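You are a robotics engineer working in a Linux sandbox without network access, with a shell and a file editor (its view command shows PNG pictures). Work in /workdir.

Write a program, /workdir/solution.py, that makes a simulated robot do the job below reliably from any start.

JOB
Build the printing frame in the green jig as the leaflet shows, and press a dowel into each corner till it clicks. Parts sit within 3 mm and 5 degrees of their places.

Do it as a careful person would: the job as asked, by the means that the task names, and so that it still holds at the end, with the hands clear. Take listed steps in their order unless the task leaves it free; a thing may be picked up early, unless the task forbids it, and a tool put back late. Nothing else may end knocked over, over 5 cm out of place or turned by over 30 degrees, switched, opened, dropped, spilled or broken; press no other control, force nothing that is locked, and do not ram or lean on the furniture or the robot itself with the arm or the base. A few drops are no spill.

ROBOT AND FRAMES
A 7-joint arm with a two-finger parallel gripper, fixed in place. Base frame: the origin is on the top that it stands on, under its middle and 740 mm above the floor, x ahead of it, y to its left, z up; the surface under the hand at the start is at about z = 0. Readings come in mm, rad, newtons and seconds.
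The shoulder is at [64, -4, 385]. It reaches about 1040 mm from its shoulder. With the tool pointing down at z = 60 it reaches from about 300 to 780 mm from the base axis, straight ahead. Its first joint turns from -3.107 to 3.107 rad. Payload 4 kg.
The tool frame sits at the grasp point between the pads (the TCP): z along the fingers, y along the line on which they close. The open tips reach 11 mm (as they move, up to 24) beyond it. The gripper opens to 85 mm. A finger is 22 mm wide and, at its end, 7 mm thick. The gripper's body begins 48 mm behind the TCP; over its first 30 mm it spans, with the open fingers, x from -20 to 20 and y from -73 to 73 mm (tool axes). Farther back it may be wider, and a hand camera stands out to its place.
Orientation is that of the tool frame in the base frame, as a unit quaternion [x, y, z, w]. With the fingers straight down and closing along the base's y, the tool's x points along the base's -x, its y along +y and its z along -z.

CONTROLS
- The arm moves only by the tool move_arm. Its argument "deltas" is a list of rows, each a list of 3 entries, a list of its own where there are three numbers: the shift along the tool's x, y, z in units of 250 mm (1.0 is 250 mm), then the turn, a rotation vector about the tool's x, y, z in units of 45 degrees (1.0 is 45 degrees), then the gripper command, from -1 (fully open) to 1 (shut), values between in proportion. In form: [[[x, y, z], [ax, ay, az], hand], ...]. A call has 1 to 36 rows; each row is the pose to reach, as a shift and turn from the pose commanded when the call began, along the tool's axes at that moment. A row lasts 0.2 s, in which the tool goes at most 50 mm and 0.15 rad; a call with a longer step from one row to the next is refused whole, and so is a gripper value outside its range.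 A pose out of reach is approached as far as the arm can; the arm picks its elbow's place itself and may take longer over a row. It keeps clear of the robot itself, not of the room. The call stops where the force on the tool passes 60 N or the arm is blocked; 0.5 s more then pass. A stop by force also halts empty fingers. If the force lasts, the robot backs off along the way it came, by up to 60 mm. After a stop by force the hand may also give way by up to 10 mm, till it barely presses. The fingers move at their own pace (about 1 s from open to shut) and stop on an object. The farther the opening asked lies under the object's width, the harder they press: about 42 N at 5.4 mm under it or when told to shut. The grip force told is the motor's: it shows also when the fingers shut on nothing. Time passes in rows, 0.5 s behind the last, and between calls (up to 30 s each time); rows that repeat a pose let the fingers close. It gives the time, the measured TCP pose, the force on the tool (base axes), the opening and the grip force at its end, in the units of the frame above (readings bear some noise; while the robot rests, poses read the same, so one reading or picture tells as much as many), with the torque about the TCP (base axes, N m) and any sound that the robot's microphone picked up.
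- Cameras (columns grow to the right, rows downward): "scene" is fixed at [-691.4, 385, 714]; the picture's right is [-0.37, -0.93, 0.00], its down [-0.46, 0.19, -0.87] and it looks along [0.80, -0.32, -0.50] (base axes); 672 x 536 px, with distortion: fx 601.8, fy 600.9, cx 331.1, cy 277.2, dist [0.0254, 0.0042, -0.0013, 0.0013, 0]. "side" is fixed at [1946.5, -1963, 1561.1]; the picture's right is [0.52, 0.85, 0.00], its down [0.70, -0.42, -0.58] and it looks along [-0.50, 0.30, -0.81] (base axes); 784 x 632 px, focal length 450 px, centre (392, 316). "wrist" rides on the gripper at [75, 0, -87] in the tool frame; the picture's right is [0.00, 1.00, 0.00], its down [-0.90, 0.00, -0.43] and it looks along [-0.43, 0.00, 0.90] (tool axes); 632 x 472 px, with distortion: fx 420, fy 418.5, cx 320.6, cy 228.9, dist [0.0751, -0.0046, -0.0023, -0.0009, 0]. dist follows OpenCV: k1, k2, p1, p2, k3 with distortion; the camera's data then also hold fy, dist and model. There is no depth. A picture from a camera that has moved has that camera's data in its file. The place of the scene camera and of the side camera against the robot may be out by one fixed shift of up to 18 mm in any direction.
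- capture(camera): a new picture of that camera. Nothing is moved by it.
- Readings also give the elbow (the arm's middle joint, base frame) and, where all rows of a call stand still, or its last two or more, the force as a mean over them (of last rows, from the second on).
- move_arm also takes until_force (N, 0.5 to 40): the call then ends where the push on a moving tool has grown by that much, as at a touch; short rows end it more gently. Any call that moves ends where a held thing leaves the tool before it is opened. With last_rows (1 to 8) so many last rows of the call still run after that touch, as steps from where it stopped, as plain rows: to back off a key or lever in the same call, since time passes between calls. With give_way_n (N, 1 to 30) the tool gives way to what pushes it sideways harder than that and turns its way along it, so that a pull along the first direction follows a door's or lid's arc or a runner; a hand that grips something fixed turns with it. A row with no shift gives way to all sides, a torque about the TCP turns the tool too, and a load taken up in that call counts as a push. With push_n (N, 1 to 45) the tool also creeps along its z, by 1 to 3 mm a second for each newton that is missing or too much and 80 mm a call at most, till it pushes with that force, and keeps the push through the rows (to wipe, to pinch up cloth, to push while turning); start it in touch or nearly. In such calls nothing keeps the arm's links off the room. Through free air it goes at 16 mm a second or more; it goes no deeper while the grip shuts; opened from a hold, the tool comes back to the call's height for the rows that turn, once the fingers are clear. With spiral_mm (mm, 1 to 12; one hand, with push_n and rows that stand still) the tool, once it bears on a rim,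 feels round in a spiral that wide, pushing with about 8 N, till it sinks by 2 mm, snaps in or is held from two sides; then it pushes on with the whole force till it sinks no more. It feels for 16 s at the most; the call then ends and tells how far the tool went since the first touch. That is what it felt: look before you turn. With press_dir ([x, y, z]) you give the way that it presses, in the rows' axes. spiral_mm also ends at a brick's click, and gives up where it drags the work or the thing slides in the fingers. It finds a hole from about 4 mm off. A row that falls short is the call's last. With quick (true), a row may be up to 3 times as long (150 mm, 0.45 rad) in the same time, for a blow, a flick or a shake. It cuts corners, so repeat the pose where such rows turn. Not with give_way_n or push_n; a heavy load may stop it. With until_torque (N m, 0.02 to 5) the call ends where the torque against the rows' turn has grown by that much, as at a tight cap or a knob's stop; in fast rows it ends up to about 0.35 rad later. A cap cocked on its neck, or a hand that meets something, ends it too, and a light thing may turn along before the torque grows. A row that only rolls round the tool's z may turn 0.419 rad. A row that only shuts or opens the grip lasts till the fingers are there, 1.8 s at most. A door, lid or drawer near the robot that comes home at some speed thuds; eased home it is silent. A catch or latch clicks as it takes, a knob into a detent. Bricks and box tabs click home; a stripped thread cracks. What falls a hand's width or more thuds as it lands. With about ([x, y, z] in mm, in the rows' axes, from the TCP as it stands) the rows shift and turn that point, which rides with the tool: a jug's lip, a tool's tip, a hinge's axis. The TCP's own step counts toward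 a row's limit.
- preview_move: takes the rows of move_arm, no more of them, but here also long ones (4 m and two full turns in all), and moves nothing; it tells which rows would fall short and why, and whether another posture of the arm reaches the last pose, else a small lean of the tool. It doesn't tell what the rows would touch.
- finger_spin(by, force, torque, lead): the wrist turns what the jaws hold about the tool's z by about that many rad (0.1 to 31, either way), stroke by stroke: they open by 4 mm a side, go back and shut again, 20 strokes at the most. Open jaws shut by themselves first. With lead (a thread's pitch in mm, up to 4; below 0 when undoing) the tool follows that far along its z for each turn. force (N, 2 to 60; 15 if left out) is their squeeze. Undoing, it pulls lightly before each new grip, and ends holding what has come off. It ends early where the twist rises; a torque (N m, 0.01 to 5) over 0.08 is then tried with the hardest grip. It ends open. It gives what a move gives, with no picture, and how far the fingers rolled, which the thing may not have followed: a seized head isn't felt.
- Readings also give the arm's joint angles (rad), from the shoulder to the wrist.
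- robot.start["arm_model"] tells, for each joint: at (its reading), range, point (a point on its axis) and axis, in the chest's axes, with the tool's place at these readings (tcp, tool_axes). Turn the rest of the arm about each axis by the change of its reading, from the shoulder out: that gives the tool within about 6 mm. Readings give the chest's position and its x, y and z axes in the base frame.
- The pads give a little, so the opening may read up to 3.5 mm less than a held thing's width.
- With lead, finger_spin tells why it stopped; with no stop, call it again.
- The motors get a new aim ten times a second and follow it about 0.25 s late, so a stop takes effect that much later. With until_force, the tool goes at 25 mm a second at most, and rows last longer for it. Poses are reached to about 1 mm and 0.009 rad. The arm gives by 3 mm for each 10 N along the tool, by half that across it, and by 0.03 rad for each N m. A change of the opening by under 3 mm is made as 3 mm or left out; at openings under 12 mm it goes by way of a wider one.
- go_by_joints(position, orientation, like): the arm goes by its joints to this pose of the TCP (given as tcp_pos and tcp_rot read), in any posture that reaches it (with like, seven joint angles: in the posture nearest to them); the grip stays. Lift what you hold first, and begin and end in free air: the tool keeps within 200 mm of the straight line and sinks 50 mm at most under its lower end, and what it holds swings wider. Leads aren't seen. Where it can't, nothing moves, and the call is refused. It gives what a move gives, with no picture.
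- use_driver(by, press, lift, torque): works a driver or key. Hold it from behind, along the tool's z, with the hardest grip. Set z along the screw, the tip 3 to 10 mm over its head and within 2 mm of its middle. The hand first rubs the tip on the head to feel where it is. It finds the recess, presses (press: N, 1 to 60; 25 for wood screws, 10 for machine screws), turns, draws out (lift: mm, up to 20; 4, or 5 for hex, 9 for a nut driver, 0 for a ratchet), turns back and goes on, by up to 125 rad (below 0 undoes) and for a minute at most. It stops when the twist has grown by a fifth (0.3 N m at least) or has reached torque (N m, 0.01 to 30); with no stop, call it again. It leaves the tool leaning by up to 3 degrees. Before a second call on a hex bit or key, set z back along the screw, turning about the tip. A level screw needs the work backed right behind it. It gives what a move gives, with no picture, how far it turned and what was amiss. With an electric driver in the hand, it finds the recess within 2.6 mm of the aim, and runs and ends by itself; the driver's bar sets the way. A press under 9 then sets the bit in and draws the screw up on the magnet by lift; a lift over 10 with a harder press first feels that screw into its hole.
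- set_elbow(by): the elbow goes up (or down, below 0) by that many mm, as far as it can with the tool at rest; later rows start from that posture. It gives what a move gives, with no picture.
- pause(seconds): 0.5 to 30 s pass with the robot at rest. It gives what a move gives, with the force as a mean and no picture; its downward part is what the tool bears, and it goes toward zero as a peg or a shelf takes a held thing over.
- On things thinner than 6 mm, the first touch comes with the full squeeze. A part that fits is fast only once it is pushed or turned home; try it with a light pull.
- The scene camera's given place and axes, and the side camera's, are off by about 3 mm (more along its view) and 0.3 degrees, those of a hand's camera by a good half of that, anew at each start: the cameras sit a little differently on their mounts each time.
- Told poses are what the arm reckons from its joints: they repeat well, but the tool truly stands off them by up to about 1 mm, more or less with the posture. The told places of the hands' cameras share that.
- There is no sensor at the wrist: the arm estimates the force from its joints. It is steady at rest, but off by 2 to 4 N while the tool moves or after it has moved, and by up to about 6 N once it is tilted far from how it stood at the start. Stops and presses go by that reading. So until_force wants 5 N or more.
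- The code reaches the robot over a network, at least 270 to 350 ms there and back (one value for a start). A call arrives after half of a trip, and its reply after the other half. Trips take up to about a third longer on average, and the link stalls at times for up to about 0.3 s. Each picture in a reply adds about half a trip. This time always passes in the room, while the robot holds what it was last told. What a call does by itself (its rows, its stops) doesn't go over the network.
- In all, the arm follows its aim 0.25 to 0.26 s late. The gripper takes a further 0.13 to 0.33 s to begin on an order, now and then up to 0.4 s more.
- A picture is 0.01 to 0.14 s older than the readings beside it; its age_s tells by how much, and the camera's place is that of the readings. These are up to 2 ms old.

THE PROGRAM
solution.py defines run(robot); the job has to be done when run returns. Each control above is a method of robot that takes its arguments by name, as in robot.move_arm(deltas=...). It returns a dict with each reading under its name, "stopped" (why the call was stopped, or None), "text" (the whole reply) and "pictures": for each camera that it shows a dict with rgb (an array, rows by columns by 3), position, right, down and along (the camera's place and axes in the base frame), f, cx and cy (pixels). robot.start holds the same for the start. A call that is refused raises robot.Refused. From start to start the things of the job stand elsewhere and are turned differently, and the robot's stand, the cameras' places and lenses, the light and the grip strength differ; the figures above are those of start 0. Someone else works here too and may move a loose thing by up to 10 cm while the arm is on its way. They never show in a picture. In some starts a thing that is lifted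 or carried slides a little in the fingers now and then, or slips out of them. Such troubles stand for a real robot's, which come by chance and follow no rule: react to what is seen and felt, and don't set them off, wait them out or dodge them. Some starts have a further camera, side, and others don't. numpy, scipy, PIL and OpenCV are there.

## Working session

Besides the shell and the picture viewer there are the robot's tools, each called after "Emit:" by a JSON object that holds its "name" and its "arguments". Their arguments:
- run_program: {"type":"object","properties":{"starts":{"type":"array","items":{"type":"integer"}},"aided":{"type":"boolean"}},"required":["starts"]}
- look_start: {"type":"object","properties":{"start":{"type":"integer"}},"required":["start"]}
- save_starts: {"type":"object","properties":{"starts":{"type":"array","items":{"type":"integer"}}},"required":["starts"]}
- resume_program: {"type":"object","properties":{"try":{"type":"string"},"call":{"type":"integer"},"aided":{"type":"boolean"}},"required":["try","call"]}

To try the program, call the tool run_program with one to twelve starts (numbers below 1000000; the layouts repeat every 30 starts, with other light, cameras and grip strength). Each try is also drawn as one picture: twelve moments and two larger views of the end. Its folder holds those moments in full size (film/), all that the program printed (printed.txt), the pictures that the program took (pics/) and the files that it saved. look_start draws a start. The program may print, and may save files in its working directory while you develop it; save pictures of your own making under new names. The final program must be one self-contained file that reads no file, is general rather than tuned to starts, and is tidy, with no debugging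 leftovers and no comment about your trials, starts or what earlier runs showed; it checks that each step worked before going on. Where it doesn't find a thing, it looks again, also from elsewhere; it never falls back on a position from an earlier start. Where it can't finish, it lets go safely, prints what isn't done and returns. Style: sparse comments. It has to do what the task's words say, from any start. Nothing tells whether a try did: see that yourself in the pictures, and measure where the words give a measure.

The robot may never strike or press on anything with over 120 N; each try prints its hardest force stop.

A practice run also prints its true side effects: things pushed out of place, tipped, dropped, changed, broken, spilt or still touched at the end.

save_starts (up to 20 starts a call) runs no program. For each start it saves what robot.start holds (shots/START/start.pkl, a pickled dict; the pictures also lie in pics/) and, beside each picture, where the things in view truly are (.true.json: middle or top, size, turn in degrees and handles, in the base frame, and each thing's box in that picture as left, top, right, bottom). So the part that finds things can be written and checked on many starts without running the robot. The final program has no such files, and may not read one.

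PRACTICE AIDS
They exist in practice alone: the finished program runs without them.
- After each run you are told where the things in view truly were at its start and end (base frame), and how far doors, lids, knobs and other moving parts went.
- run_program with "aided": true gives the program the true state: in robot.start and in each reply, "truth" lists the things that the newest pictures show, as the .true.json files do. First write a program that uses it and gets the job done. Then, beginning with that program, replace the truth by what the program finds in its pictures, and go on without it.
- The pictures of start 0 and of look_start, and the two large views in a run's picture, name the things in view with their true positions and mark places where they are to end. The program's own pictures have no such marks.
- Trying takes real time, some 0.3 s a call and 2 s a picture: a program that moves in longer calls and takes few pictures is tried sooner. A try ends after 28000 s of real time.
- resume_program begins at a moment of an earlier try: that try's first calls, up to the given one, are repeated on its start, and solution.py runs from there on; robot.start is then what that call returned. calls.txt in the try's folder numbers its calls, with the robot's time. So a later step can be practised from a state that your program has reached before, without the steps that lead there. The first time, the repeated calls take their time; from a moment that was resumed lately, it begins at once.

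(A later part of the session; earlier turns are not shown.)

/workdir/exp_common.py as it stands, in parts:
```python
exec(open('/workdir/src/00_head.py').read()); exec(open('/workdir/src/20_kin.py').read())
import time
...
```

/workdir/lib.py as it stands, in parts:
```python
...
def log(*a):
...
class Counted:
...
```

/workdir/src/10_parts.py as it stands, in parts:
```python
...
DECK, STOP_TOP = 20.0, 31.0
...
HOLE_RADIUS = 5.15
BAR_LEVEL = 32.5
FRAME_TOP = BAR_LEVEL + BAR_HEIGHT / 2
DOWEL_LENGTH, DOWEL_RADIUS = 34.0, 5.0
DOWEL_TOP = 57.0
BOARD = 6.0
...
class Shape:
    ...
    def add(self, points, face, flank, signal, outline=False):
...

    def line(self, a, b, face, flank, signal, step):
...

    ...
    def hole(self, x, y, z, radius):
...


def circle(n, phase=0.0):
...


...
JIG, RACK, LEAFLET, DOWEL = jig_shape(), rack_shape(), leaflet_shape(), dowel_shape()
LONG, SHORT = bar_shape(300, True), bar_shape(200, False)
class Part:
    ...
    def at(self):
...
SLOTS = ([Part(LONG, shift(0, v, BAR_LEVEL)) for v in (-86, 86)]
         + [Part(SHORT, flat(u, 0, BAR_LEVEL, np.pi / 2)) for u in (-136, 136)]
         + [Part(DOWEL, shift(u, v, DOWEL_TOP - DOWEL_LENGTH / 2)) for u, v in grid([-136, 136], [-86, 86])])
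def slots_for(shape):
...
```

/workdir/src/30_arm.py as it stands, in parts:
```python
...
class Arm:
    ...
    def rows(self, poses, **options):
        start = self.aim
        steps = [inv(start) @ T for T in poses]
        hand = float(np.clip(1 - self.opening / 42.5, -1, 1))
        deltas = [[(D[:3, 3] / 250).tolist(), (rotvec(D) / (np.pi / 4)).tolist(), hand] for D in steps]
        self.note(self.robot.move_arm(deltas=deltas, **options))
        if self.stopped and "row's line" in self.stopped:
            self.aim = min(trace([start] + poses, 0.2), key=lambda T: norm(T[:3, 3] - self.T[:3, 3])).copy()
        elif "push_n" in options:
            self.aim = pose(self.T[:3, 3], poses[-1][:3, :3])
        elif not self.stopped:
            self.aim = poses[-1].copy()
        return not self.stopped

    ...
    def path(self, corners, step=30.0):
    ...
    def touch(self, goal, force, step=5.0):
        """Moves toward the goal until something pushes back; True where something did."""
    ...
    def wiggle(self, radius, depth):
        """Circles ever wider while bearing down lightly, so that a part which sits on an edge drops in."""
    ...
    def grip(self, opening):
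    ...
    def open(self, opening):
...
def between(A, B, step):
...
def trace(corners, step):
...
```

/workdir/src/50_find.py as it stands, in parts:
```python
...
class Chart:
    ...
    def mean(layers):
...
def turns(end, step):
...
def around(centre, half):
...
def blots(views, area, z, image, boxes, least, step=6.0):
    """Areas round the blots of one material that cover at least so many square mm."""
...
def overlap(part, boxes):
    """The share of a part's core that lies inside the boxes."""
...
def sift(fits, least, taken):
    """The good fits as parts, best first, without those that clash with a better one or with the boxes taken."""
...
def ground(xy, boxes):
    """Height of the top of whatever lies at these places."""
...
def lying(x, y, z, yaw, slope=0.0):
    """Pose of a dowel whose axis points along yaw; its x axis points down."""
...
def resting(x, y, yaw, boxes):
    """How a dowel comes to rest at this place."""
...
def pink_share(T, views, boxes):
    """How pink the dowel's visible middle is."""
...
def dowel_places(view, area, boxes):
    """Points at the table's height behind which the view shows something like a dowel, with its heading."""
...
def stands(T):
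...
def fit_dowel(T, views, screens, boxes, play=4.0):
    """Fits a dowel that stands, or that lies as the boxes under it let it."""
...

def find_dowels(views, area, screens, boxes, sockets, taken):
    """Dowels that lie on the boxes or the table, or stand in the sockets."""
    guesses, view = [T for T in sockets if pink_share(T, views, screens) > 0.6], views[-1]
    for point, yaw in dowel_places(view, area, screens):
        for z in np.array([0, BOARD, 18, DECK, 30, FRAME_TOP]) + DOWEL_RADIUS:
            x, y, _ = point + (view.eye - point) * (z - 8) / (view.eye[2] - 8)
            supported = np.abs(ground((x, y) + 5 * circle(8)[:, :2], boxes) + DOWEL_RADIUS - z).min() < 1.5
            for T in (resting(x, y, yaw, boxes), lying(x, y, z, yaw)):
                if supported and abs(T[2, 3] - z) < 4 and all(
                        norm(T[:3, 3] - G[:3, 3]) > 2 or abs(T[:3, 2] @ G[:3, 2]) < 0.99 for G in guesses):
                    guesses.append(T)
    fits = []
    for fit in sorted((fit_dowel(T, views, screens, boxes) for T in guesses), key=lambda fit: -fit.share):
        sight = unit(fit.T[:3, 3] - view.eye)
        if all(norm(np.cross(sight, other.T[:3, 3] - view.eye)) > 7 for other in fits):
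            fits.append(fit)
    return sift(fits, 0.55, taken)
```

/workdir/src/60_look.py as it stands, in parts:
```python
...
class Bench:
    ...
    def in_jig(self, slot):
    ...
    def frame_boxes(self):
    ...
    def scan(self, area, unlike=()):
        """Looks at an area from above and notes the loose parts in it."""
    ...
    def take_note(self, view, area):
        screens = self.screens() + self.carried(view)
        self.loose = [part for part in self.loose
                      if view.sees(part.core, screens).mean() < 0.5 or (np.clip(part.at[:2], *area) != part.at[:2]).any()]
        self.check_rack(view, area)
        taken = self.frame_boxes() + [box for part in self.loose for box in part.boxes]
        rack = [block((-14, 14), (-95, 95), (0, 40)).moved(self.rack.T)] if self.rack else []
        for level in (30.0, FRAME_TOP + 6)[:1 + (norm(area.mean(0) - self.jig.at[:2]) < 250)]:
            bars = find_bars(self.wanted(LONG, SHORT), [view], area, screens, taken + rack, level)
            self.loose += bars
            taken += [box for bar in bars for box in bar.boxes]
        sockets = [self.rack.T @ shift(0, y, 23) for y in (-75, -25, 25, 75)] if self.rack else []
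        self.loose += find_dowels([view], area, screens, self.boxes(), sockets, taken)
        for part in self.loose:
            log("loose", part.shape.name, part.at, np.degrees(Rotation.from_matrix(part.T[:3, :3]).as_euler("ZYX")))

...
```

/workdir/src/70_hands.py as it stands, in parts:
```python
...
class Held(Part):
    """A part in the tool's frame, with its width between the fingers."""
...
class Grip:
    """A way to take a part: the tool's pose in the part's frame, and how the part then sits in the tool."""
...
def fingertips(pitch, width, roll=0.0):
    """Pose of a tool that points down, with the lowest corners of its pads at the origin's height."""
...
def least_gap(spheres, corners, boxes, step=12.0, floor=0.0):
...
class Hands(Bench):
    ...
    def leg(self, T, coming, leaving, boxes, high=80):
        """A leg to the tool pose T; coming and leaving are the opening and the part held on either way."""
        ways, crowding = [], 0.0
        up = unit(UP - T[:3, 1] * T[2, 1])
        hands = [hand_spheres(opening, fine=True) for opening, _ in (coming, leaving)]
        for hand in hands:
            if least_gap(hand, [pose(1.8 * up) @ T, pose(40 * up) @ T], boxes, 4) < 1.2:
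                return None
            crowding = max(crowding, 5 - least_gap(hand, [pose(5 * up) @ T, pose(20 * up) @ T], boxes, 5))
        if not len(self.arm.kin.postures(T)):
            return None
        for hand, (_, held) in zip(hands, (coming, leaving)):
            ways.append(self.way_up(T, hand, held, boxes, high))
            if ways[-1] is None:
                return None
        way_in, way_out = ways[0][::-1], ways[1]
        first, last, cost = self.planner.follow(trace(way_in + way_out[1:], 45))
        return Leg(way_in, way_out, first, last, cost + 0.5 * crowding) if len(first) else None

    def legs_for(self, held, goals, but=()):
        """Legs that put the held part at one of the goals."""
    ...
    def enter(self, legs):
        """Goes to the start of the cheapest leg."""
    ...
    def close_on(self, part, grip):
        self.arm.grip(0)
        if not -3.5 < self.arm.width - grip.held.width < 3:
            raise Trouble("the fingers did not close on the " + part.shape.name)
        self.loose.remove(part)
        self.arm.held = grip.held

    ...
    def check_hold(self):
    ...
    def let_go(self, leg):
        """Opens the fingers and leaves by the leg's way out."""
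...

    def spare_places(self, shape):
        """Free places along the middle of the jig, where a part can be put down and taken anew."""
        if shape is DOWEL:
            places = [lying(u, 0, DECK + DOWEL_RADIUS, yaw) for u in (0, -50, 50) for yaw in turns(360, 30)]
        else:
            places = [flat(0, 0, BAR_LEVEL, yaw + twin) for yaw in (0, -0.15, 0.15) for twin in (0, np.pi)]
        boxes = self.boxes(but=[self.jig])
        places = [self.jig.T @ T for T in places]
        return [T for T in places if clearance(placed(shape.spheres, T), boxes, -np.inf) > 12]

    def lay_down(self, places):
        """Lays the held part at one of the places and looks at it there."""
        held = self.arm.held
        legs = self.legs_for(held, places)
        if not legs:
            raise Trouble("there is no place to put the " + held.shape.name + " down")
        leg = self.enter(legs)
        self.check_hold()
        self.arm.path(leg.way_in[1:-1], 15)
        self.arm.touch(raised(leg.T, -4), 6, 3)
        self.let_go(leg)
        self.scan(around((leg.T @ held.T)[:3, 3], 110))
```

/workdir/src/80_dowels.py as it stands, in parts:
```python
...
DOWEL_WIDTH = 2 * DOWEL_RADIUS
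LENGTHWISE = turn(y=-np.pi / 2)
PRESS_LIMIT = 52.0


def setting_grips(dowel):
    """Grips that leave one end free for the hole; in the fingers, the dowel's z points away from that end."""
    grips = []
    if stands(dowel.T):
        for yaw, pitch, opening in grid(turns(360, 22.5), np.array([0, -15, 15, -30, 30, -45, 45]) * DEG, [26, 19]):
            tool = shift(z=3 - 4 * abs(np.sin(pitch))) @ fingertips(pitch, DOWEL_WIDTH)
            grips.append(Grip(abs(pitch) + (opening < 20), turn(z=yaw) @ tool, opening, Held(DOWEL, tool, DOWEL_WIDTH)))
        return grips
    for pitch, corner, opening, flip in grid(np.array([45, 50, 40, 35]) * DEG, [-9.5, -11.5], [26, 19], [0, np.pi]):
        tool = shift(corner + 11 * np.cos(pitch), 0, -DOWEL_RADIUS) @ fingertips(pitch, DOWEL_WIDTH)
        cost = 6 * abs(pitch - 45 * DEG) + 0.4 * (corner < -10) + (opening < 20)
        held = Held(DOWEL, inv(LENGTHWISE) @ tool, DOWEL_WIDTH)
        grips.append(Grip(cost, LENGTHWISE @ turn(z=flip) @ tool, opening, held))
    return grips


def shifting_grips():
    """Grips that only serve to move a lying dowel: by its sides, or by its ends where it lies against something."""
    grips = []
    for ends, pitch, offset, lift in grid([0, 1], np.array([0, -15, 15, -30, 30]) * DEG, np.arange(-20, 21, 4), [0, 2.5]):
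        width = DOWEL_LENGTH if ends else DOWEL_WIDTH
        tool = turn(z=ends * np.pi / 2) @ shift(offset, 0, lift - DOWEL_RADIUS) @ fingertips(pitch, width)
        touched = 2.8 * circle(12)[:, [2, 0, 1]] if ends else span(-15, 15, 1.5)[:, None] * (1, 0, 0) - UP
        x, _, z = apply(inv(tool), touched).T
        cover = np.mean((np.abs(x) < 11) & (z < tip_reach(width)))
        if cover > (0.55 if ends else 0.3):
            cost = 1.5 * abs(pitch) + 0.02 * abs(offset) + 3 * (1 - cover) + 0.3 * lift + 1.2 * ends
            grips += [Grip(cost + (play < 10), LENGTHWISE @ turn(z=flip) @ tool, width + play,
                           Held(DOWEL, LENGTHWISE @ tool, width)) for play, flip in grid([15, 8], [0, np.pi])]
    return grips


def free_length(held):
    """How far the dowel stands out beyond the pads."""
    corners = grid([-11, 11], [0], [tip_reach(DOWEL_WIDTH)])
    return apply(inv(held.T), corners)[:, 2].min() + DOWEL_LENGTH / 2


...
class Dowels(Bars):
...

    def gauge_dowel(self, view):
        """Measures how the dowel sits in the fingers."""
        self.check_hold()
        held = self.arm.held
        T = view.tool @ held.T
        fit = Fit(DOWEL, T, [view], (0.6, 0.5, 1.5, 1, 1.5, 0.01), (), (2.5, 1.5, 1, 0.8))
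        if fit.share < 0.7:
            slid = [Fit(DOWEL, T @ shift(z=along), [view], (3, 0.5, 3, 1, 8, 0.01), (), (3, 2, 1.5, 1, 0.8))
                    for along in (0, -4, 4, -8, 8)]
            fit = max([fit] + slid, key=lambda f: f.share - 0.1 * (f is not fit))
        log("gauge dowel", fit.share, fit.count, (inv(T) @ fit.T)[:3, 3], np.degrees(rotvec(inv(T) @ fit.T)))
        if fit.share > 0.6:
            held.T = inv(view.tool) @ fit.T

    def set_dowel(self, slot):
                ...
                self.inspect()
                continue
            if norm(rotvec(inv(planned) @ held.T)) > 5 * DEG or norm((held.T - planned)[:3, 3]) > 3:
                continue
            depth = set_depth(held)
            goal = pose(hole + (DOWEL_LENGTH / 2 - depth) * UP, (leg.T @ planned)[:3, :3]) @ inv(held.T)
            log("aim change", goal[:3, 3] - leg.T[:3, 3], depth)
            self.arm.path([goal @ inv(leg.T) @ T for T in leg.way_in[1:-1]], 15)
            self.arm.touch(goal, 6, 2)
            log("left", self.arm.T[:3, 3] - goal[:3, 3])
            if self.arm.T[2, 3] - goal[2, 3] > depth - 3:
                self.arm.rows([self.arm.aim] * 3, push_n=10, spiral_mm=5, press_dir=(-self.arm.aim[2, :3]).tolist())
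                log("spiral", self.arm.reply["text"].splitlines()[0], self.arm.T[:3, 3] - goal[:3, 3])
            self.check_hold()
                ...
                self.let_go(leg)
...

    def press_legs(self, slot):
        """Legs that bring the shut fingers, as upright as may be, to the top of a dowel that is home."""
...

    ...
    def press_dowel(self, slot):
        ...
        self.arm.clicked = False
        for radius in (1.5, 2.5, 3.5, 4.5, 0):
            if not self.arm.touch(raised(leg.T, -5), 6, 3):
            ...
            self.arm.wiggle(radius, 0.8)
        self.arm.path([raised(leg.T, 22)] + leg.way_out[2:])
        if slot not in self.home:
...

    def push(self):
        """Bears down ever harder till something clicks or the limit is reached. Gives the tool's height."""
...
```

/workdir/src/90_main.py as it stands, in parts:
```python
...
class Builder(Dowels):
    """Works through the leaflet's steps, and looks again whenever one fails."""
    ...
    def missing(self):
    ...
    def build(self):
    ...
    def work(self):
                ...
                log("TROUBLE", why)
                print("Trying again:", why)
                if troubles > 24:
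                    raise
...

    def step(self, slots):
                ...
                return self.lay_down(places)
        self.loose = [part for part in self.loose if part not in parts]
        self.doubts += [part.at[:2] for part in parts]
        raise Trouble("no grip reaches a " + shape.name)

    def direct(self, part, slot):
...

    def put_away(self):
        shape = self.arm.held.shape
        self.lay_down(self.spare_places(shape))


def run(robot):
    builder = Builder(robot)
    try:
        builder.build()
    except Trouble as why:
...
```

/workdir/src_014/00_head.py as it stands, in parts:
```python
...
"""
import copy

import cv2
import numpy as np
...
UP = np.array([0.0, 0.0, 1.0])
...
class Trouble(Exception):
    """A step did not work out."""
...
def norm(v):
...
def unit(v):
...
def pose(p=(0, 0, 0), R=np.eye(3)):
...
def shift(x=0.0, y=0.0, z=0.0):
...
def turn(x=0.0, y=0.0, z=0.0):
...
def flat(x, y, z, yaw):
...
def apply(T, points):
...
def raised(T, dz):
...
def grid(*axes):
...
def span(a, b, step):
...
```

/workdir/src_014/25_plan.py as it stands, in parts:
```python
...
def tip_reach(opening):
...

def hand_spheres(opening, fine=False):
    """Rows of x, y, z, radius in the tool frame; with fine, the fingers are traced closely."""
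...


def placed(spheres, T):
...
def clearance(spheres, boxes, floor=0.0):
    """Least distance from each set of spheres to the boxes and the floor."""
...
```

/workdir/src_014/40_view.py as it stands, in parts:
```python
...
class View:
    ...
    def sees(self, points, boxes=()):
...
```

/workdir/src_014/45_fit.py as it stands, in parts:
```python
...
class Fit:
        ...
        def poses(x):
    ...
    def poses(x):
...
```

```bash
cd /workdir && cat > ed.py <<'E'
def sub(f,a,b,n=1):
    f='/workdir/src/'+f; s=open(f).read(); assert a in s,(f,a); open(f,'w').write(s.replace(a,b,n))
def cut(f,a,z,b):
    f='/workdir/src/'+f; s=open(f).read(); i=s.index(a); j=s.index(z,i) if z else len(s); open(f,'w').write(s[:i]+b+s[j:])
E
python3 - <<'E'
from ed import *
sub('10_parts.py','BAR_LEVEL = 32.5','BAR_LEVEL = 32.9')
sub('10_parts.py','DOWEL_TOP = 57.0','DOWEL_TOP = 57.5')
sub('30_arm.py','''        elif "push_n" in options:
            self.aim = pose(self.T[:3, 3], poses[-1][:3, :3])
''','')
cut('50_find.py','def find_dowels(',None,'''def find_dowels(views, area, screens, boxes, sockets, taken):
    """Dowels that lie or stand on the boxes or the table, or stand in the sockets."""
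    guesses, view = [T for T in sockets if pink_share(T, views, screens) > 0.6], views[-1]
    levels = np.array([0, BOARD, 18, DECK, 30, FRAME_TOP])

    def at_height(point, z):
        return (point + (view.eye - point) * (z - point[2]) / (view.eye[2] - point[2]))[:2]

    for point, yaw in dowel_places(view, area, screens):
        for z in levels + DOWEL_RADIUS:
            x, y = at_height(point, z)
            supported = np.abs(ground((x, y) + 5 * circle(8)[:, :2], boxes) + DOWEL_RADIUS - z).min() < 1.5
            for T in (resting(x, y, yaw, boxes), lying(x, y, z, yaw)):
                if supported and abs(T[2, 3] - z) < 4 and all(
                        norm(T[:3, 3] - G[:3, 3]) > 2 or abs(T[:3, 2] @ G[:3, 2]) < 0.99 for G in guesses):
                    guesses.append(T)
    for blot in blots([view], area, 8, pinkness, screens, 60, 3.0):
        for z in levels:
            xy = at_height(np.r_[blot.mean(0), 8], z + DOWEL_LENGTH / 2)
            if abs(ground(xy[None], boxes)[0] - z) < 1.5:
                guesses.append(shift(*xy, z + DOWEL_LENGTH / 2))
    fits = [fit_dowel(T, views, screens, boxes) for T in guesses]
    return sift([fit for fit in fits if stands(fit.T) or overlap(Part(DOWEL, fit.T), boxes) < 0.35], 0.55, taken)
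''')
sub('60_look.py','''        self.loose = [part for part in self.loose
                      if view.sees(part.core, screens).mean() < 0.5 or (np.clip(part.at[:2], *area) != part.at[:2]).any()]
''','''        walls = screens + self.jig.boxes + self.frame_boxes()
        self.loose = [part for part in self.loose if (np.clip(part.at[:2], *area) != part.at[:2]).any()
                      or view.sees(part.core, walls).mean() < (0.9 if part.shape is DOWEL else 0.5)]
''')
cut('70_hands.py','    def spare_places(','    def lay_down(','''    def spare_places(self, shape, upright=False):
        """Free places along the middle of the jig, where a part can be put down and taken anew."""
        if upright:
            places = [flat(u, 0, DECK + DOWEL_LENGTH / 2, yaw) for u in (0, -50, 50) for yaw in turns(360, 45)]
        elif shape is DOWEL:
            places = [lying(u, 0, DECK + DOWEL_RADIUS, yaw) for u in (0, -50, 50) for yaw in turns(360, 30)]
        else:
            places = [flat(0, 0, BAR_LEVEL, yaw + twin) for yaw in (0, -0.15, 0.15) for twin in (0, np.pi)]
        boxes = self.boxes(but=[self.jig])
        places = [self.jig.T @ T for T in places]
        return [T for T in places if clearance(placed(shape.spheres, T), boxes, -np.inf) > 12]

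''')
sub('80_dowels.py','held = Held(DOWEL, inv(LENGTHWISE) @ tool, DOWEL_WIDTH)','held = Held(DOWEL, LENGTHWISE @ turn(z=np.pi) @ tool, DOWEL_WIDTH)')
cut('80_dowels.py','def shifting_grips','def free_length','''def shifting_grips():
    """Grips that only serve to move a lying dowel: by its sides, or by its ends where it lies against something."""
    grips = []
    for ends, pitch, offset, lift in grid([0, 1], np.array([0, -15, 15, -30, 30]) * DEG, np.arange(-20, 21, 4), [0, 2.5]):
        width = DOWEL_LENGTH if ends else DOWEL_WIDTH
        tool = turn(z=ends * np.pi / 2) @ shift(offset, 0, lift - DOWEL_RADIUS) @ fingertips(pitch, width)
        touched = 2.8 * circle(12)[:, [2, 0, 1]] if ends else span(-15, 15, 1.5)[:, None] * (1, 0, 0) - UP
        x, _, z = apply(inv(tool), touched).T
        cover = np.mean((np.abs(x) < 11) & (z < tip_reach(width)))
        if cover > 0.3:
            cost = 1.5 * abs(pitch) + 0.02 * abs(offset) + 4 * (1 - cover) + 0.3 * lift + 1.2 * ends
            held = Held(DOWEL, LENGTHWISE @ tool, width)
            for play, flip, skew in grid([15, 8], [0, np.pi], np.array([0, -10, 10, -20, 20]) * DEG):
                opening = width + play + (DOWEL_WIDTH if ends else 22) * abs(np.sin(skew))
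                grips.append(Grip(cost + (play < 10) + 6 * abs(skew), LENGTHWISE @ turn(z=flip + skew) @ tool, opening, held))
    return grips


''')
sub('80_dowels.py','''PRESS_LIMIT = 52.0
''','''PRESS_LIMIT = 52.0

# Where to try for a hole, ahead of the tool and beside it; the camera judges the first less well.
PECKS = [(0, 0), (-1.8, 0), (1.8, 0), (-0.9, 1.6), (0.9, -1.6), (0.9, 1.6), (-0.9, -1.6), (-3.6, 0), (3.6, 0),
         (-2.7, 1.6), (2.7, -1.6), (2.7, 1.6), (-2.7, -1.6), (-5.4, 0), (5.4, 0)]
''')
sub('80_dowels.py','(0.6, 0.5, 1.5, 1, 1.5, 0.01)','(0.15, 0.5, 1.5, 1, 0.6, 0.01)')
cut('80_dowels.py','            self.arm.touch(goal, 6, 2)','    def press_legs','''            if self.find_hole(goal, depth):
                self.match_holes(slot, hole)
                self.let_go(leg)
                self.laid[slot] = Part(DOWEL, raised(slot.T, 10))
                return
            self.arm.path(leg.way_in[-2::-1], 15)
            break
        raise Trouble("the dowel did not go into its hole")

    def find_hole(self, goal, depth):
        """Dabs the dowel down lightly at and round the goal till it sinks in. It is lifted between, so as to drag nothing."""
        beside = goal[:3, 1]
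        ahead = np.cross(UP, beside)
        for a, b in PECKS:
            T = pose(a * ahead + b * beside) @ goal
            above, dab = raised(T, depth + 4), raised(T, depth - 4.5)
            way = [raised(self.arm.aim, above[2, 3] - self.arm.aim[2, 3]), above]
            self.arm.rows(trace([self.arm.aim] + way, 6)[1:] + between(above, dab, 1.8) + [dab])
            self.check_hold()
            log("peck", a, b, self.arm.T[:3, 3] - dab[:3, 3], self.arm.force)
            if self.arm.T[2, 3] - dab[2, 3] < 1.9:
                self.arm.touch(T, 9, 2)
                log("left", self.arm.T[:3, 3] - T[:3, 3], self.arm.force)
                return True
        return False

    def match_holes(self, slot, upper):
        """Draws the short bar along by the dowel, till its hole lies over that of the long bar."""
        bar = next(bar for bar in slots_for(LONG) if bar.at[1] == slot.at[1])
        holes = apply(self.in_jig(bar).T, [(s * LONG.hole_at, 0, 0) for s in (-1, 1)])
        way = (holes[norm(holes - upper).argmin()] - self.hole(slot)) * (1, 1, 0)
        log("match", way)
        if norm(way) > 1.2:
            self.arm.line(pose(way) @ self.arm.aim, 1)

''')
cut('80_dowels.py','        for radius in (1.5, 2.5','        self.arm.path([raised(leg.T, 22)] + leg','''        for radius in (0, 2, 3, 4, 3):
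            if not self.arm.touch(raised(leg.T, -5), 6, 3):
                break
            if radius:
                self.arm.wiggle(radius, 2)
            log("press touch", radius, self.arm.T[:3, 3] - leg.T[:3, 3], self.arm.force)
            above = self.push() - leg.T[2, 3]
            log("pushed", self.arm.clicked, above, self.arm.force)
            self.arm.line(raised(leg.T, above + 4), 6)
            if self.arm.clicked or abs(above + 1) < 2:
                self.home.add(slot)
                self.laid[slot] = slot
                break
''')
cut('90_main.py','    def put_away','def run(','''    def put_away(self):
        held = self.arm.held
        places = self.spare_places(held.shape)
        if held.shape is DOWEL and not self.legs_for(held, places):
            places = self.spare_places(DOWEL, upright=True)
        self.lay_down(places)


''')
E
cat > t10.py <<'E'
exec(open('lib.py').read())
import sys
LOGF=open('/dev/null','w')
# how many dowel poses near the jig and the rack leave no room for any grip
G=sorted(shifting_grips(),key=lambda g:g.cost); print(len(G))
for g in setting_grips(Part(DOWEL,lying(0,0,5,0)))[:2]: print(g.held.T.round(2), free_length(g.held))
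rng=np.random.default_rng(1); n=0; bad=[]; costs=[]
H={}
t=time.time()
while n<150:
    gap=rng.uniform(5,45); jig=Part(JIG,np.eye(4)); rack=Part(RACK,flat(175+gap+25,rng.uniform(-20,20),0,rng.uniform(-.1,.1)))
    boxes=jig.boxes+rack.boxes+[b for s in SLOTS[:4] for b in s.boxes]
    x=rng.uniform(180,175+gap+60); T=resting(x,rng.uniform(-80,80),rng.uniform(0,np.pi) if n%2 else np.pi/2+rng.normal()*.25,boxes)
    if clearance(placed(DOWEL.spheres,T),boxes)<-0.6 or T[2,3]>15: continue
    n+=1
    for g in G:
        P=T@g.tool; up=unit(UP-P[:3,1]*P[2,1]); 
        if all(least_gap(H.setdefault(o,hand_spheres(o,True)),[pose(1.8*up)@P,pose(40*up)@P],boxes,4)>=1.2 for o in (g.opening,g.held.width)):
            costs.append(g.cost); break
    else: bad.append((round(gap),round(x-175),round(T[2,3]),round(np.degrees(np.arctan2(T[1,2],T[0,2]))),round(np.degrees(np.arcsin(T[2,2])))))
print(np.percentile(costs,[25,50,75,90,100]),len(bad),bad,time.time()-t)
E
python3 t10.py
```

```text
1640
[[-0.71 -0.   -0.71 -0.75]
 [-0.    1.    0.   -0.  ]
 [ 0.71  0.   -0.71 27.6 ]
 [ 0.    0.    0.    1.  ]] 10.943650813895953
[[-0.71 -0.   -0.71 -0.75]
 [-0.    1.    0.   -0.  ]
 [ 0.71  0.   -0.71 27.6 ]
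 [ 0.    0.    0.    1.  ]] 10.943650813895953
[1.28 2.15 2.41 4.   5.93] 12 [(19, 14, 9, 124, -12), (25, 24, 10, 50, 16), (12, 11, 11, 107, 0), (15, 7, 5, 84, 0), (31, 27, 10, 142, -16), (13, 12, 11, 82, 0), (24, 24, 9, 134, -12), (6, 8, 11, 81, 0), (23, 10, 5, 94, 0), (9, 8, 11, 85, 0), (25, 16, 10, 38, 15), (10, 12, 11, 123, 0)] 211.24368834495544
```

```bash
cd /workdir && python3 - <<'E'
from ed import *
sub('00_head.py','import copy\n','import copy\nfrom functools import lru_cache\n')
sub('25_plan.py','def hand_spheres(opening, fine=False):','@lru_cache(maxsize=64)\ndef hand_spheres(opening, fine=False):')
sub('70_hands.py','''        for hand in hands:
            if least_gap(hand, [pose(1.8 * up) @ T, pose(40 * up) @ T], boxes, 4) < 1.2:
                return None
''','''        for hand in hands:
            low = pose(1.8 * up) @ T
            if clearance(placed(hand, low), boxes) < 1.2 or least_gap(hand, [low, pose(40 * up) @ T], boxes, 4) < 1.2:
                return None
''')
sub('70_hands.py','self.arm.held = grip.held','self.arm.held = copy.copy(grip.held)')
sub('80_dowels.py','def shifting_grips():','@lru_cache(maxsize=1)\ndef shifting_grips():')
sub('80_dowels.py','    def gauge_dowel(','''    def draw_out(self, dowel):
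        """Draws a dowel that leaves no room for a grip into the open, with the shut fingers on its back."""
        boxes, hand, options = self.boxes(but=[dowel]), hand_spheres(0, fine=True), []
        for yaw, side, length in grid(turns(360, 15), [0, -3, 3, -6, 6], [30, 60, 100, 140]):
            ahead = turn(z=yaw)[:3, 0]
            T = pose(dowel.at + DOWEL_RADIUS * UP) @ turn(z=yaw) @ shift(y=side) @ fingertips(0, 0)
            end = dowel.at + length * ahead
            room = min(clearance(np.r_[end[:2], max(end[2], 9), 0][None], boxes, -np.inf), 30)
            cost = abs(side) / 6 + length / 100 - room / 8 - 3 * abs(ahead @ dowel.T[:3, 2])
            options.append((cost, T, pose(length * ahead)))
        for _, T, way in sorted(options, key=lambda option: option[0]):
            if least_gap(hand, [T, way @ T], boxes, 6) < 1:
                continue
            for tool in (T, T @ turn(z=np.pi)):
                leg, last = (self.leg(P, (0, None), (0, None), boxes) for P in (tool, way @ tool))
                if leg and last:
                    self.arm.open(0)
                    self.enter([leg])
                    self.arm.path(leg.way_in[1:-1], 15)
                    if self.arm.touch(raised(tool, -3), 6, 2):
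                        self.arm.line(way @ raised(self.arm.aim, -2), 5, until_force=15)
                    self.arm.path([raised(self.arm.aim, 30)])
                    return self.scan(around((dowel.at + way[:3, 3] / 2), 130))
        raise Trouble("no grip reaches a dowel")

    def gauge_dowel(''')
sub('90_main.py','''        self.loose = [part for part in self.loose if part not in parts]
        self.doubts += [part.at[:2] for part in parts]
        raise Trouble("no grip reaches a " + shape.name)
''','''        self.failed.append(parts[0].at)
        if shape is DOWEL and sum(norm(parts[0].at - at) < 15 for at in self.failed) == 2:
            return self.draw_out(parts[0])
        self.loose = [part for part in self.loose if part not in parts]
        self.doubts += [part.at[:2] for part in parts]
        raise Trouble("no grip reaches a " + shape.name)
''')
sub('90_main.py','''                print("Trying again:", why)
''','')
E
cat > main_dev.py <<'E'
exec(open('/workdir/lib.py').read())
def run(robot):
    global LOGF
    LOGF=open('log.txt','w'); t=time.time()
    b=Builder(Counted(robot))
    try: b.build()
    except Trouble as why: print('Stopped:',why)
    LOGF.close(); T=[l[8:].strip() for l in open('log.txt') if l.startswith('TROUBLE')]
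    print('missing',len(b.missing()),'troubles',T[:6],len(T),'real %d s'%(time.time()-t))
E
cp main_dev.py solution.py; python3 -c "exec(open('lib.py').read())"
```

```text
(no output)
```

Emit:
{"name": "run_program", "arguments": {"starts": [0,1,12,18]}}

```text
start 0: the program ran to its end; ended at 1351 s after 656 calls; force stops 0; side effects: fr dowel1 is still touched; picture: runs/018_start0/film.png
truly, at the start (base frame, mm): frame jig middle [258.0, 201.0, 16.0], turned -88.0 degrees; long frame bar middle [-39.0, 315.0, 18.0], turned 91.0 degrees; short frame bar middle [596.0, 247.0, 18.0], turned 95.0 degrees; long frame bar middle [27.0, 316.0, 18.0], turned 91.0 degrees; short frame bar middle [658.0, 253.0, 18.0], turned 95.0 degrees; beech dowel middle [513.0, 187.0, 11.0], turned 178.0 degrees; beech dowel middle [540.0, 345.0, 11.0], turned 34.0 degrees; beech dowel middle [559.0, 133.0, 11.0], turned 63.0 degrees; beech dowel middle [557.0, 174.0, 11.0], turned 1.0 degrees; frame leaflet middle [331.0, 508.0, 133.0], turned -2.0 degrees; dowel board middle [595.0, 247.0, 9.0], turned 5.0 degrees
truly, at the end (base frame, mm): frame jig middle [258.0, 201.0, 16.0], turned -88.0 degrees; long frame bar middle [171.0, 197.0, 33.0], turned 92.0 degrees; short frame bar middle [264.0, 64.0, 33.0], turned -178.0 degrees; long frame bar middle [344.0, 204.0, 33.0], turned 92.0 degrees; short frame bar middle [252.0, 336.0, 33.0], turned -177.0 degrees; beech dowel middle [513.0, 187.0, 11.0], turned 178.0 degrees; beech dowel middle [405.0, 336.0, 109.0], turned 162.0 degrees; frame leaflet middle [331.0, 508.0, 133.0], turned -2.0 degrees; dowel board middle [595.0, 247.0, 9.0], turned 5.0 degrees; long bar board middle [-6.0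, 316.0, 3.0], turned 1.0 degrees
Stopped: there is no way for the arm
missing 3 troubles ['the short bar did not go into its place', 'the dowel is not where it was', 'the dowel is not where it was', 'the dowel is not where it was', 'the dowel is not where it was', 'the dowel is not where it was'] 25 real 1205 s

start 1: the program ran to its end; ended at 1151 s after 587 calls; force stops 0; side effects: none; picture: runs/018_start1/film.png
truly, at the start (base frame, mm): frame jig middle [429.0, -73.0, 16.0], turned 60.0 degrees; long frame bar middle [224.0, 254.0, 18.0], turned 46.0 degrees; short frame bar middle [687.0, -239.0, 18.0], turned 30.0 degrees; long frame bar middle [329.0, 276.0, 18.0], turned -139.0 degrees; short frame bar middle [702.0, -298.0, 18.0], turned -149.0 degrees; beech dowel middle [668.0, -211.0, 11.0], turned -110.0 degrees; beech dowel middle [707.0, -182.0, 11.0], turned -79.0 degrees; beech dowel middle [565.0, -236.0, 11.0], turned -123.0 degrees; beech dowel middle [719.0, -145.0, 23.0], turned 30.0 degrees; frame leaflet middle [661.0, 168.0, 133.0], turned -44.0 degrees
truly, at the end (base frame, mm): frame jig middle [429.0, -73.0, 16.0], turned 60.0 degrees; long frame bar middle [504.0, -115.0, 33.0], turned -120.0 degrees; short frame bar middle [497.0, 45.0, 33.0], turned -30.0 degrees; long frame bar middle [354.0, -30.0, 33.0], turned -120.0 degrees; short frame bar middle [362.0, -191.0, 33.0], turned -30.0 degrees; beech dowel middle [572.0, 3.0, 41.0], turned 106.0 degrees; beech dowel middle [422.0, 88.0, 41.0], turned 111.0 degrees; beech dowel middle [287.0, -148.0, 41.0], turned -5.0 degrees; beech dowel middle [437.0, -233.0, 41.0], turned 22.0 degrees; frame leaflet middle [661.0, 168.0, 133.0], turned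 -44.0 degrees
truly, parts that move: brown mailer front wall turns from 90 (shut) to 0 (open) degrees: 0 at the start, 0 to 0 on the way, 0 at the end; brown mailer right front ear turns from 90 (shut) to 0 (open) degrees: -0 at the start, -0 to -0 on the way, -0 at the end
missing 0 troubles ['the long bar slipped out of the fingers', 'the short bar slipped out of the fingers', 'no grip reaches the dowel', 'no grip reaches the dowel', 'the dowel slipped out of the fingers', 'the dowel is not where it was'] 19 real 1066 s

start 12: the program ran to its end; ended at 1099 s after 541 calls; force stops 0; side effects: none; picture: runs/018_start12/film.png
truly, at the start (base frame, mm): frame jig middle [325.0, 240.0, 16.0], turned 0.0 degrees; long frame bar middle [15.0, 307.0, 18.0], turned 95.0 degrees; short frame bar middle [614.0, 284.0, 18.0], turned 86.0 degrees; long frame bar middle [81.0, 312.0, 18.0], turned 95.0 degrees; short frame bar middle [676.0, 280.0, 18.0], turned 86.0 degrees; beech dowel middle [506.0, 356.0, 5.0], turned -4.0 degrees; beech dowel middle [583.0, 325.0, 11.0], turned 41.0 degrees; beech dowel middle [549.0, 184.0, 11.0], turned 73.0 degrees; beech dowel middle [652.0, 159.0, 9.0], turned -121.0 degrees; dowel board middle [613.0, 284.0, 9.0], turned -4.0 degrees
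truly, at the end (base frame, mm): frame jig middle [325.0, 240.0, 16.0], turned 0.0 degrees; long frame bar middle [325.0, 327.0, 33.0], turned 0.0 degrees; short frame bar middle [189.0, 241.0, 33.0], turned -90.0 degrees; long frame bar middle [325.0, 155.0, 33.0], turned 0.0 degrees; short frame bar middle [461.0, 241.0, 33.0], turned 90.0 degrees; beech dowel middle [461.0, 155.0, 41.0], turned -27.0 degrees; beech dowel middle [189.0, 327.0, 41.0], turned 54.0 degrees; beech dowel middle [461.0, 326.0, 40.0], turned -51.0 degrees; beech dowel middle [189.0, 155.0, 41.0], turned 80.0 degrees; frame leaflet middle [354.0, 523.0, 133.0], turned -1.0 degrees; dowel board middle [614.0, 284.0, 9.0], turned -3.0 degrees; long bar board middle [48.0, 309.0, 3.0], turned 5.0 degrees
missing 0 troubles ['the fingers did not close on the dowel', 'no grip reaches the dowel', 'the dowel is not where it was', 'the fingers did not close on the dowel', 'the fingers did not close on the dowel', 'the fingers did not close on the dowel'] 11 real 1028 s

start 18: the program ran to its end; ended at 1199 s after 615 calls; force stops 1, the hardest at 76 N; side effects: none; picture: runs/018_start18/film.png
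truly, at the start (base frame, mm): frame jig middle [275.0, 290.0, 16.0], turned 0.0 degrees; long frame bar middle [-72.0, 425.0, 18.0], turned 94.0 degrees; short frame bar middle [577.0, 296.0, 18.0], turned 90.0 degrees; long frame bar middle [13.0, 339.0, 18.0], turned 89.0 degrees; short frame bar middle [635.0, 184.0, 18.0], turned -86.0 degrees; beech dowel middle [489.0, 274.0, 11.0], turned -14.0 degrees; beech dowel middle [478.0, 168.0, 5.0], turned -13.0 degrees; beech dowel middle [471.0, 214.0, 5.0], turned -178.0 degrees; beech dowel middle [458.0, 410.0, 5.0], turned -12.0 degrees; dowel board middle [576.0, 296.0, 9.0], turned 0.0 degrees; frame leaflet middle [387.0, 576.0, 133.0], turned -2.0 degrees
truly, at the end (base frame, mm): frame jig middle [275.0, 290.0, 16.0], turned 0.0 degrees; long frame bar middle [274.0, 376.0, 33.0], turned 0.0 degrees; short frame bar middle [139.0, 290.0, 33.0], turned 90.0 degrees; long frame bar middle [276.0, 204.0, 33.0], turned 0.0 degrees; short frame bar middle [413.0, 290.0, 33.0], turned -90.0 degrees; beech dowel middle [275.0, 290.0, 26.0], turned 81.0 degrees; beech dowel middle [140.0, 204.0, 41.0], turned 6.0 degrees; frame leaflet middle [387.0, 576.0, 133.0], turned -2.0 degrees; long bar board middle [-20.0, 340.0, 3.0], turned -1.0 degrees; dowel board middle [576.0, 296.0, 9.0], turned 0.0 degrees
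truly, parts that move: brown mailer right front ear turns from 90 (shut) to 0 (open) degrees: -0 at the start, -0 to -0 on the way, -0 at the end; brown mailer right back ear turns from 90 (shut) to 0 (open) degrees: 0 at the start, 0 to 0 on the way, 0 at the end; brown mailer right outer wall turns from 90 (shut) to 0 (open) degrees: -0 at the start, -0 to -0 on the way, -0 at the end; brown mailer right lid wing turns from 90 (shut) to 0 (open) degrees: 0 at the start, 0 to 0 on the way, 0 at the end; brown mailer right inner wall turns from 90 (shut) to 0 (open) degrees: 0 at the start, 0 to 0 on the way, 0 at the end
Stopped: no grip reaches the dowel
missing 1 troubles ['the dowel is not where it was', 'the dowel is not where it was', 'the dowel is not where it was', 'the dowel is not where it was', 'no grip reaches the dowel', 'no grip reaches the dowel'] 25 real 1123 s
```

```bash
cd /workdir; ls; wc -l src/*.py; cat L.sh; cat lib.py; cat main_dev.py
```

```text
L.sh
dev.py
ed.py
exp_common.py
lay.py
lib.py
main_bars.py
main_dev.py
main_full.py
mont.py
o1.txt
o2.txt
pics
px.npz
runs
shots
solution.py
src
src_014
start0
t1.py
t10.py
t2.py
t3.py
t4.py
t5.py
t6.py
t7.py
t8.py
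t9.py
truth.json
v
   106 src/00_head.py
   188 src/10_parts.py
    83 src/20_kin.py
   178 src/25_plan.py
   112 src/30_arm.py
   119 src/40_view.py
   120 src/45_fit.py
   335 src/50_find.py
   207 src/60_look.py
   181 src/70_hands.py
   145 src/75_bars.py
   267 src/80_dowels.py
   156 src/90_main.py
  2197 total
#!/bin/bash
# usage: L.sh run start [tail] [a]   (a: with arm lines)
F='sift|VIEW|^   \.'; [ -n "$4" ] && F='sift|VIEW'
grep -v -E "$F" runs/$(printf %03d $1)_start$2/log.txt | sed -e "s/{'stopped in row.*//" -e 's/stopped in row/row/' -e 's/the force on the tool changed.*/TOUCH/' -e 's/np.float64//g' -e 's/array//g' -e 's/  */ /g' -e 's/\[ /[/g' -e 's/ \]/]/g' | cut -c1-170 | uniq | tail -n ${3:-40}
import glob,time,json,os
for _f in sorted(glob.glob('/workdir/src/*.py')):
    exec(compile(open(_f).read(),_f,'exec'))
np.set_printoptions(precision=2,suppress=True,linewidth=200)
LOGF=None; VIEWS=[]
def log(*a):
    a=['%.2f'%x if isinstance(x,(float,np.floating)) else x for x in a]
    print(*a,flush=True,file=LOGF)
def note_view(v):
    VIEWS.append(dict(opening=float(v.opening),mount=v.camera.mount.tolist(),error=v.camera.error.tolist(),tool=v.tool.tolist()))
    json.dump(VIEWS,open('views.json','w')); log('VIEW',len(VIEWS),v.tool[:3,3],'axis',v.tool[:3,2],'w',v.opening)
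def extras(r):
    return {k:v for k,v in r.items() if k not in ('stopped','text','clock','tcp_pos','tcp_rot','wrist_force','moment','width','grasp_force','joint angles','elbow','chest position','chest axes','truth','pictures','mean force',"joints allow a turn about the tool's z of")} or ''

import pickle,types
class Counted:
    def __init__(s,robot,base=0): s._r=robot; s.calls=base; s.start=robot.start; s.Refused=robot.Refused
    def __getattr__(s,k):
        f=getattr(s._r,k)
        def g(**kw):
            s.calls+=1; return f(**kw)
        return g
SHAPES={'long bar':LONG,'short bar':SHORT,'dowel':DOWEL}
def save_state(b,name):
    a=b.arm; pp=lambda p:(p.shape.name,p.T)
    pickle.dump(dict(start=b.robot.start,calls=b.robot.calls,error=b.camera.error,greys=b.camera.greys,leaflet=b.leaflet.T,room=[(x.T,x.half,x.radius) for x in b.planner.room],
      jig=b.jig.T,rack=b.rack and b.rack.T,laid=[(SLOTS.index(k),v.T) for k,v in b.laid.items()],loose=[pp(p) for p in b.loose],aim=a.aim,opening=a.opening,reply=a.reply,
      held=a.held and (pp(a.held),a.held.width)),open('state_%s.pkl'%name,'wb'))
    log('STATE',name,'call',b.robot.calls)
def load_state(cls,robot,f):
    d=pickle.load(open(f,'rb')); r=Counted(robot,d['calls']); r.start=d['start']; b=cls(r); a=b.arm
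    b.camera.error=d['error']; b.camera.greys=d['greys']; b.leaflet=Part(LEAFLET,d['leaflet']); b.planner.room=[Box(*x) for x in d['room']]
    b.jig=Part(JIG,d['jig']); b.rack=None if d['rack'] is None else Part(RACK,d['rack']); b.laid={SLOTS[k]:Part(SLOTS[k].shape,T) for k,T in d['laid']}
    b.loose=[Part(SHAPES[n],T) for n,T in d['loose']]; a.note(d['reply']); a.aim=d['aim']; a.opening=d['opening']
    if d['held']: a.held=Held(SHAPES[d['held'][0][0]],inv(d['held'][0][1]),d['held'][1])
    return b
def resumed(cls,robot,f,calls=None,opening=None):
    now=robot.start; b=load_state(cls,robot,f)
    if calls: b.robot.calls=calls; b.arm.note(now); b.arm.aim=b.arm.T.copy(); b.arm.opening=b.arm.width if opening is None else opening
    return b
def truth(b,name='',cam='scene'):
    r=b.robot.capture(camera=cam)
    for t in r.get('truth',[]):
        if name in t['name']: log('    TRUE',t['name'],t['centre'],t['yaw'],t['tilt'],t.get('foot_top_z'))
exec(open('/workdir/lib.py').read())
def run(robot):
    global LOGF
    LOGF=open('log.txt','w'); t=time.time()
    b=Builder(Counted(robot))
    try: b.build()
    except Trouble as why: print('Stopped:',why)
    LOGF.close(); T=[l[8:].strip() for l in open('log.txt') if l.startswith('TROUBLE')]
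    print('missing',len(b.missing()),'troubles',T[:6],len(T),'real %d s'%(time.time()-t))
```

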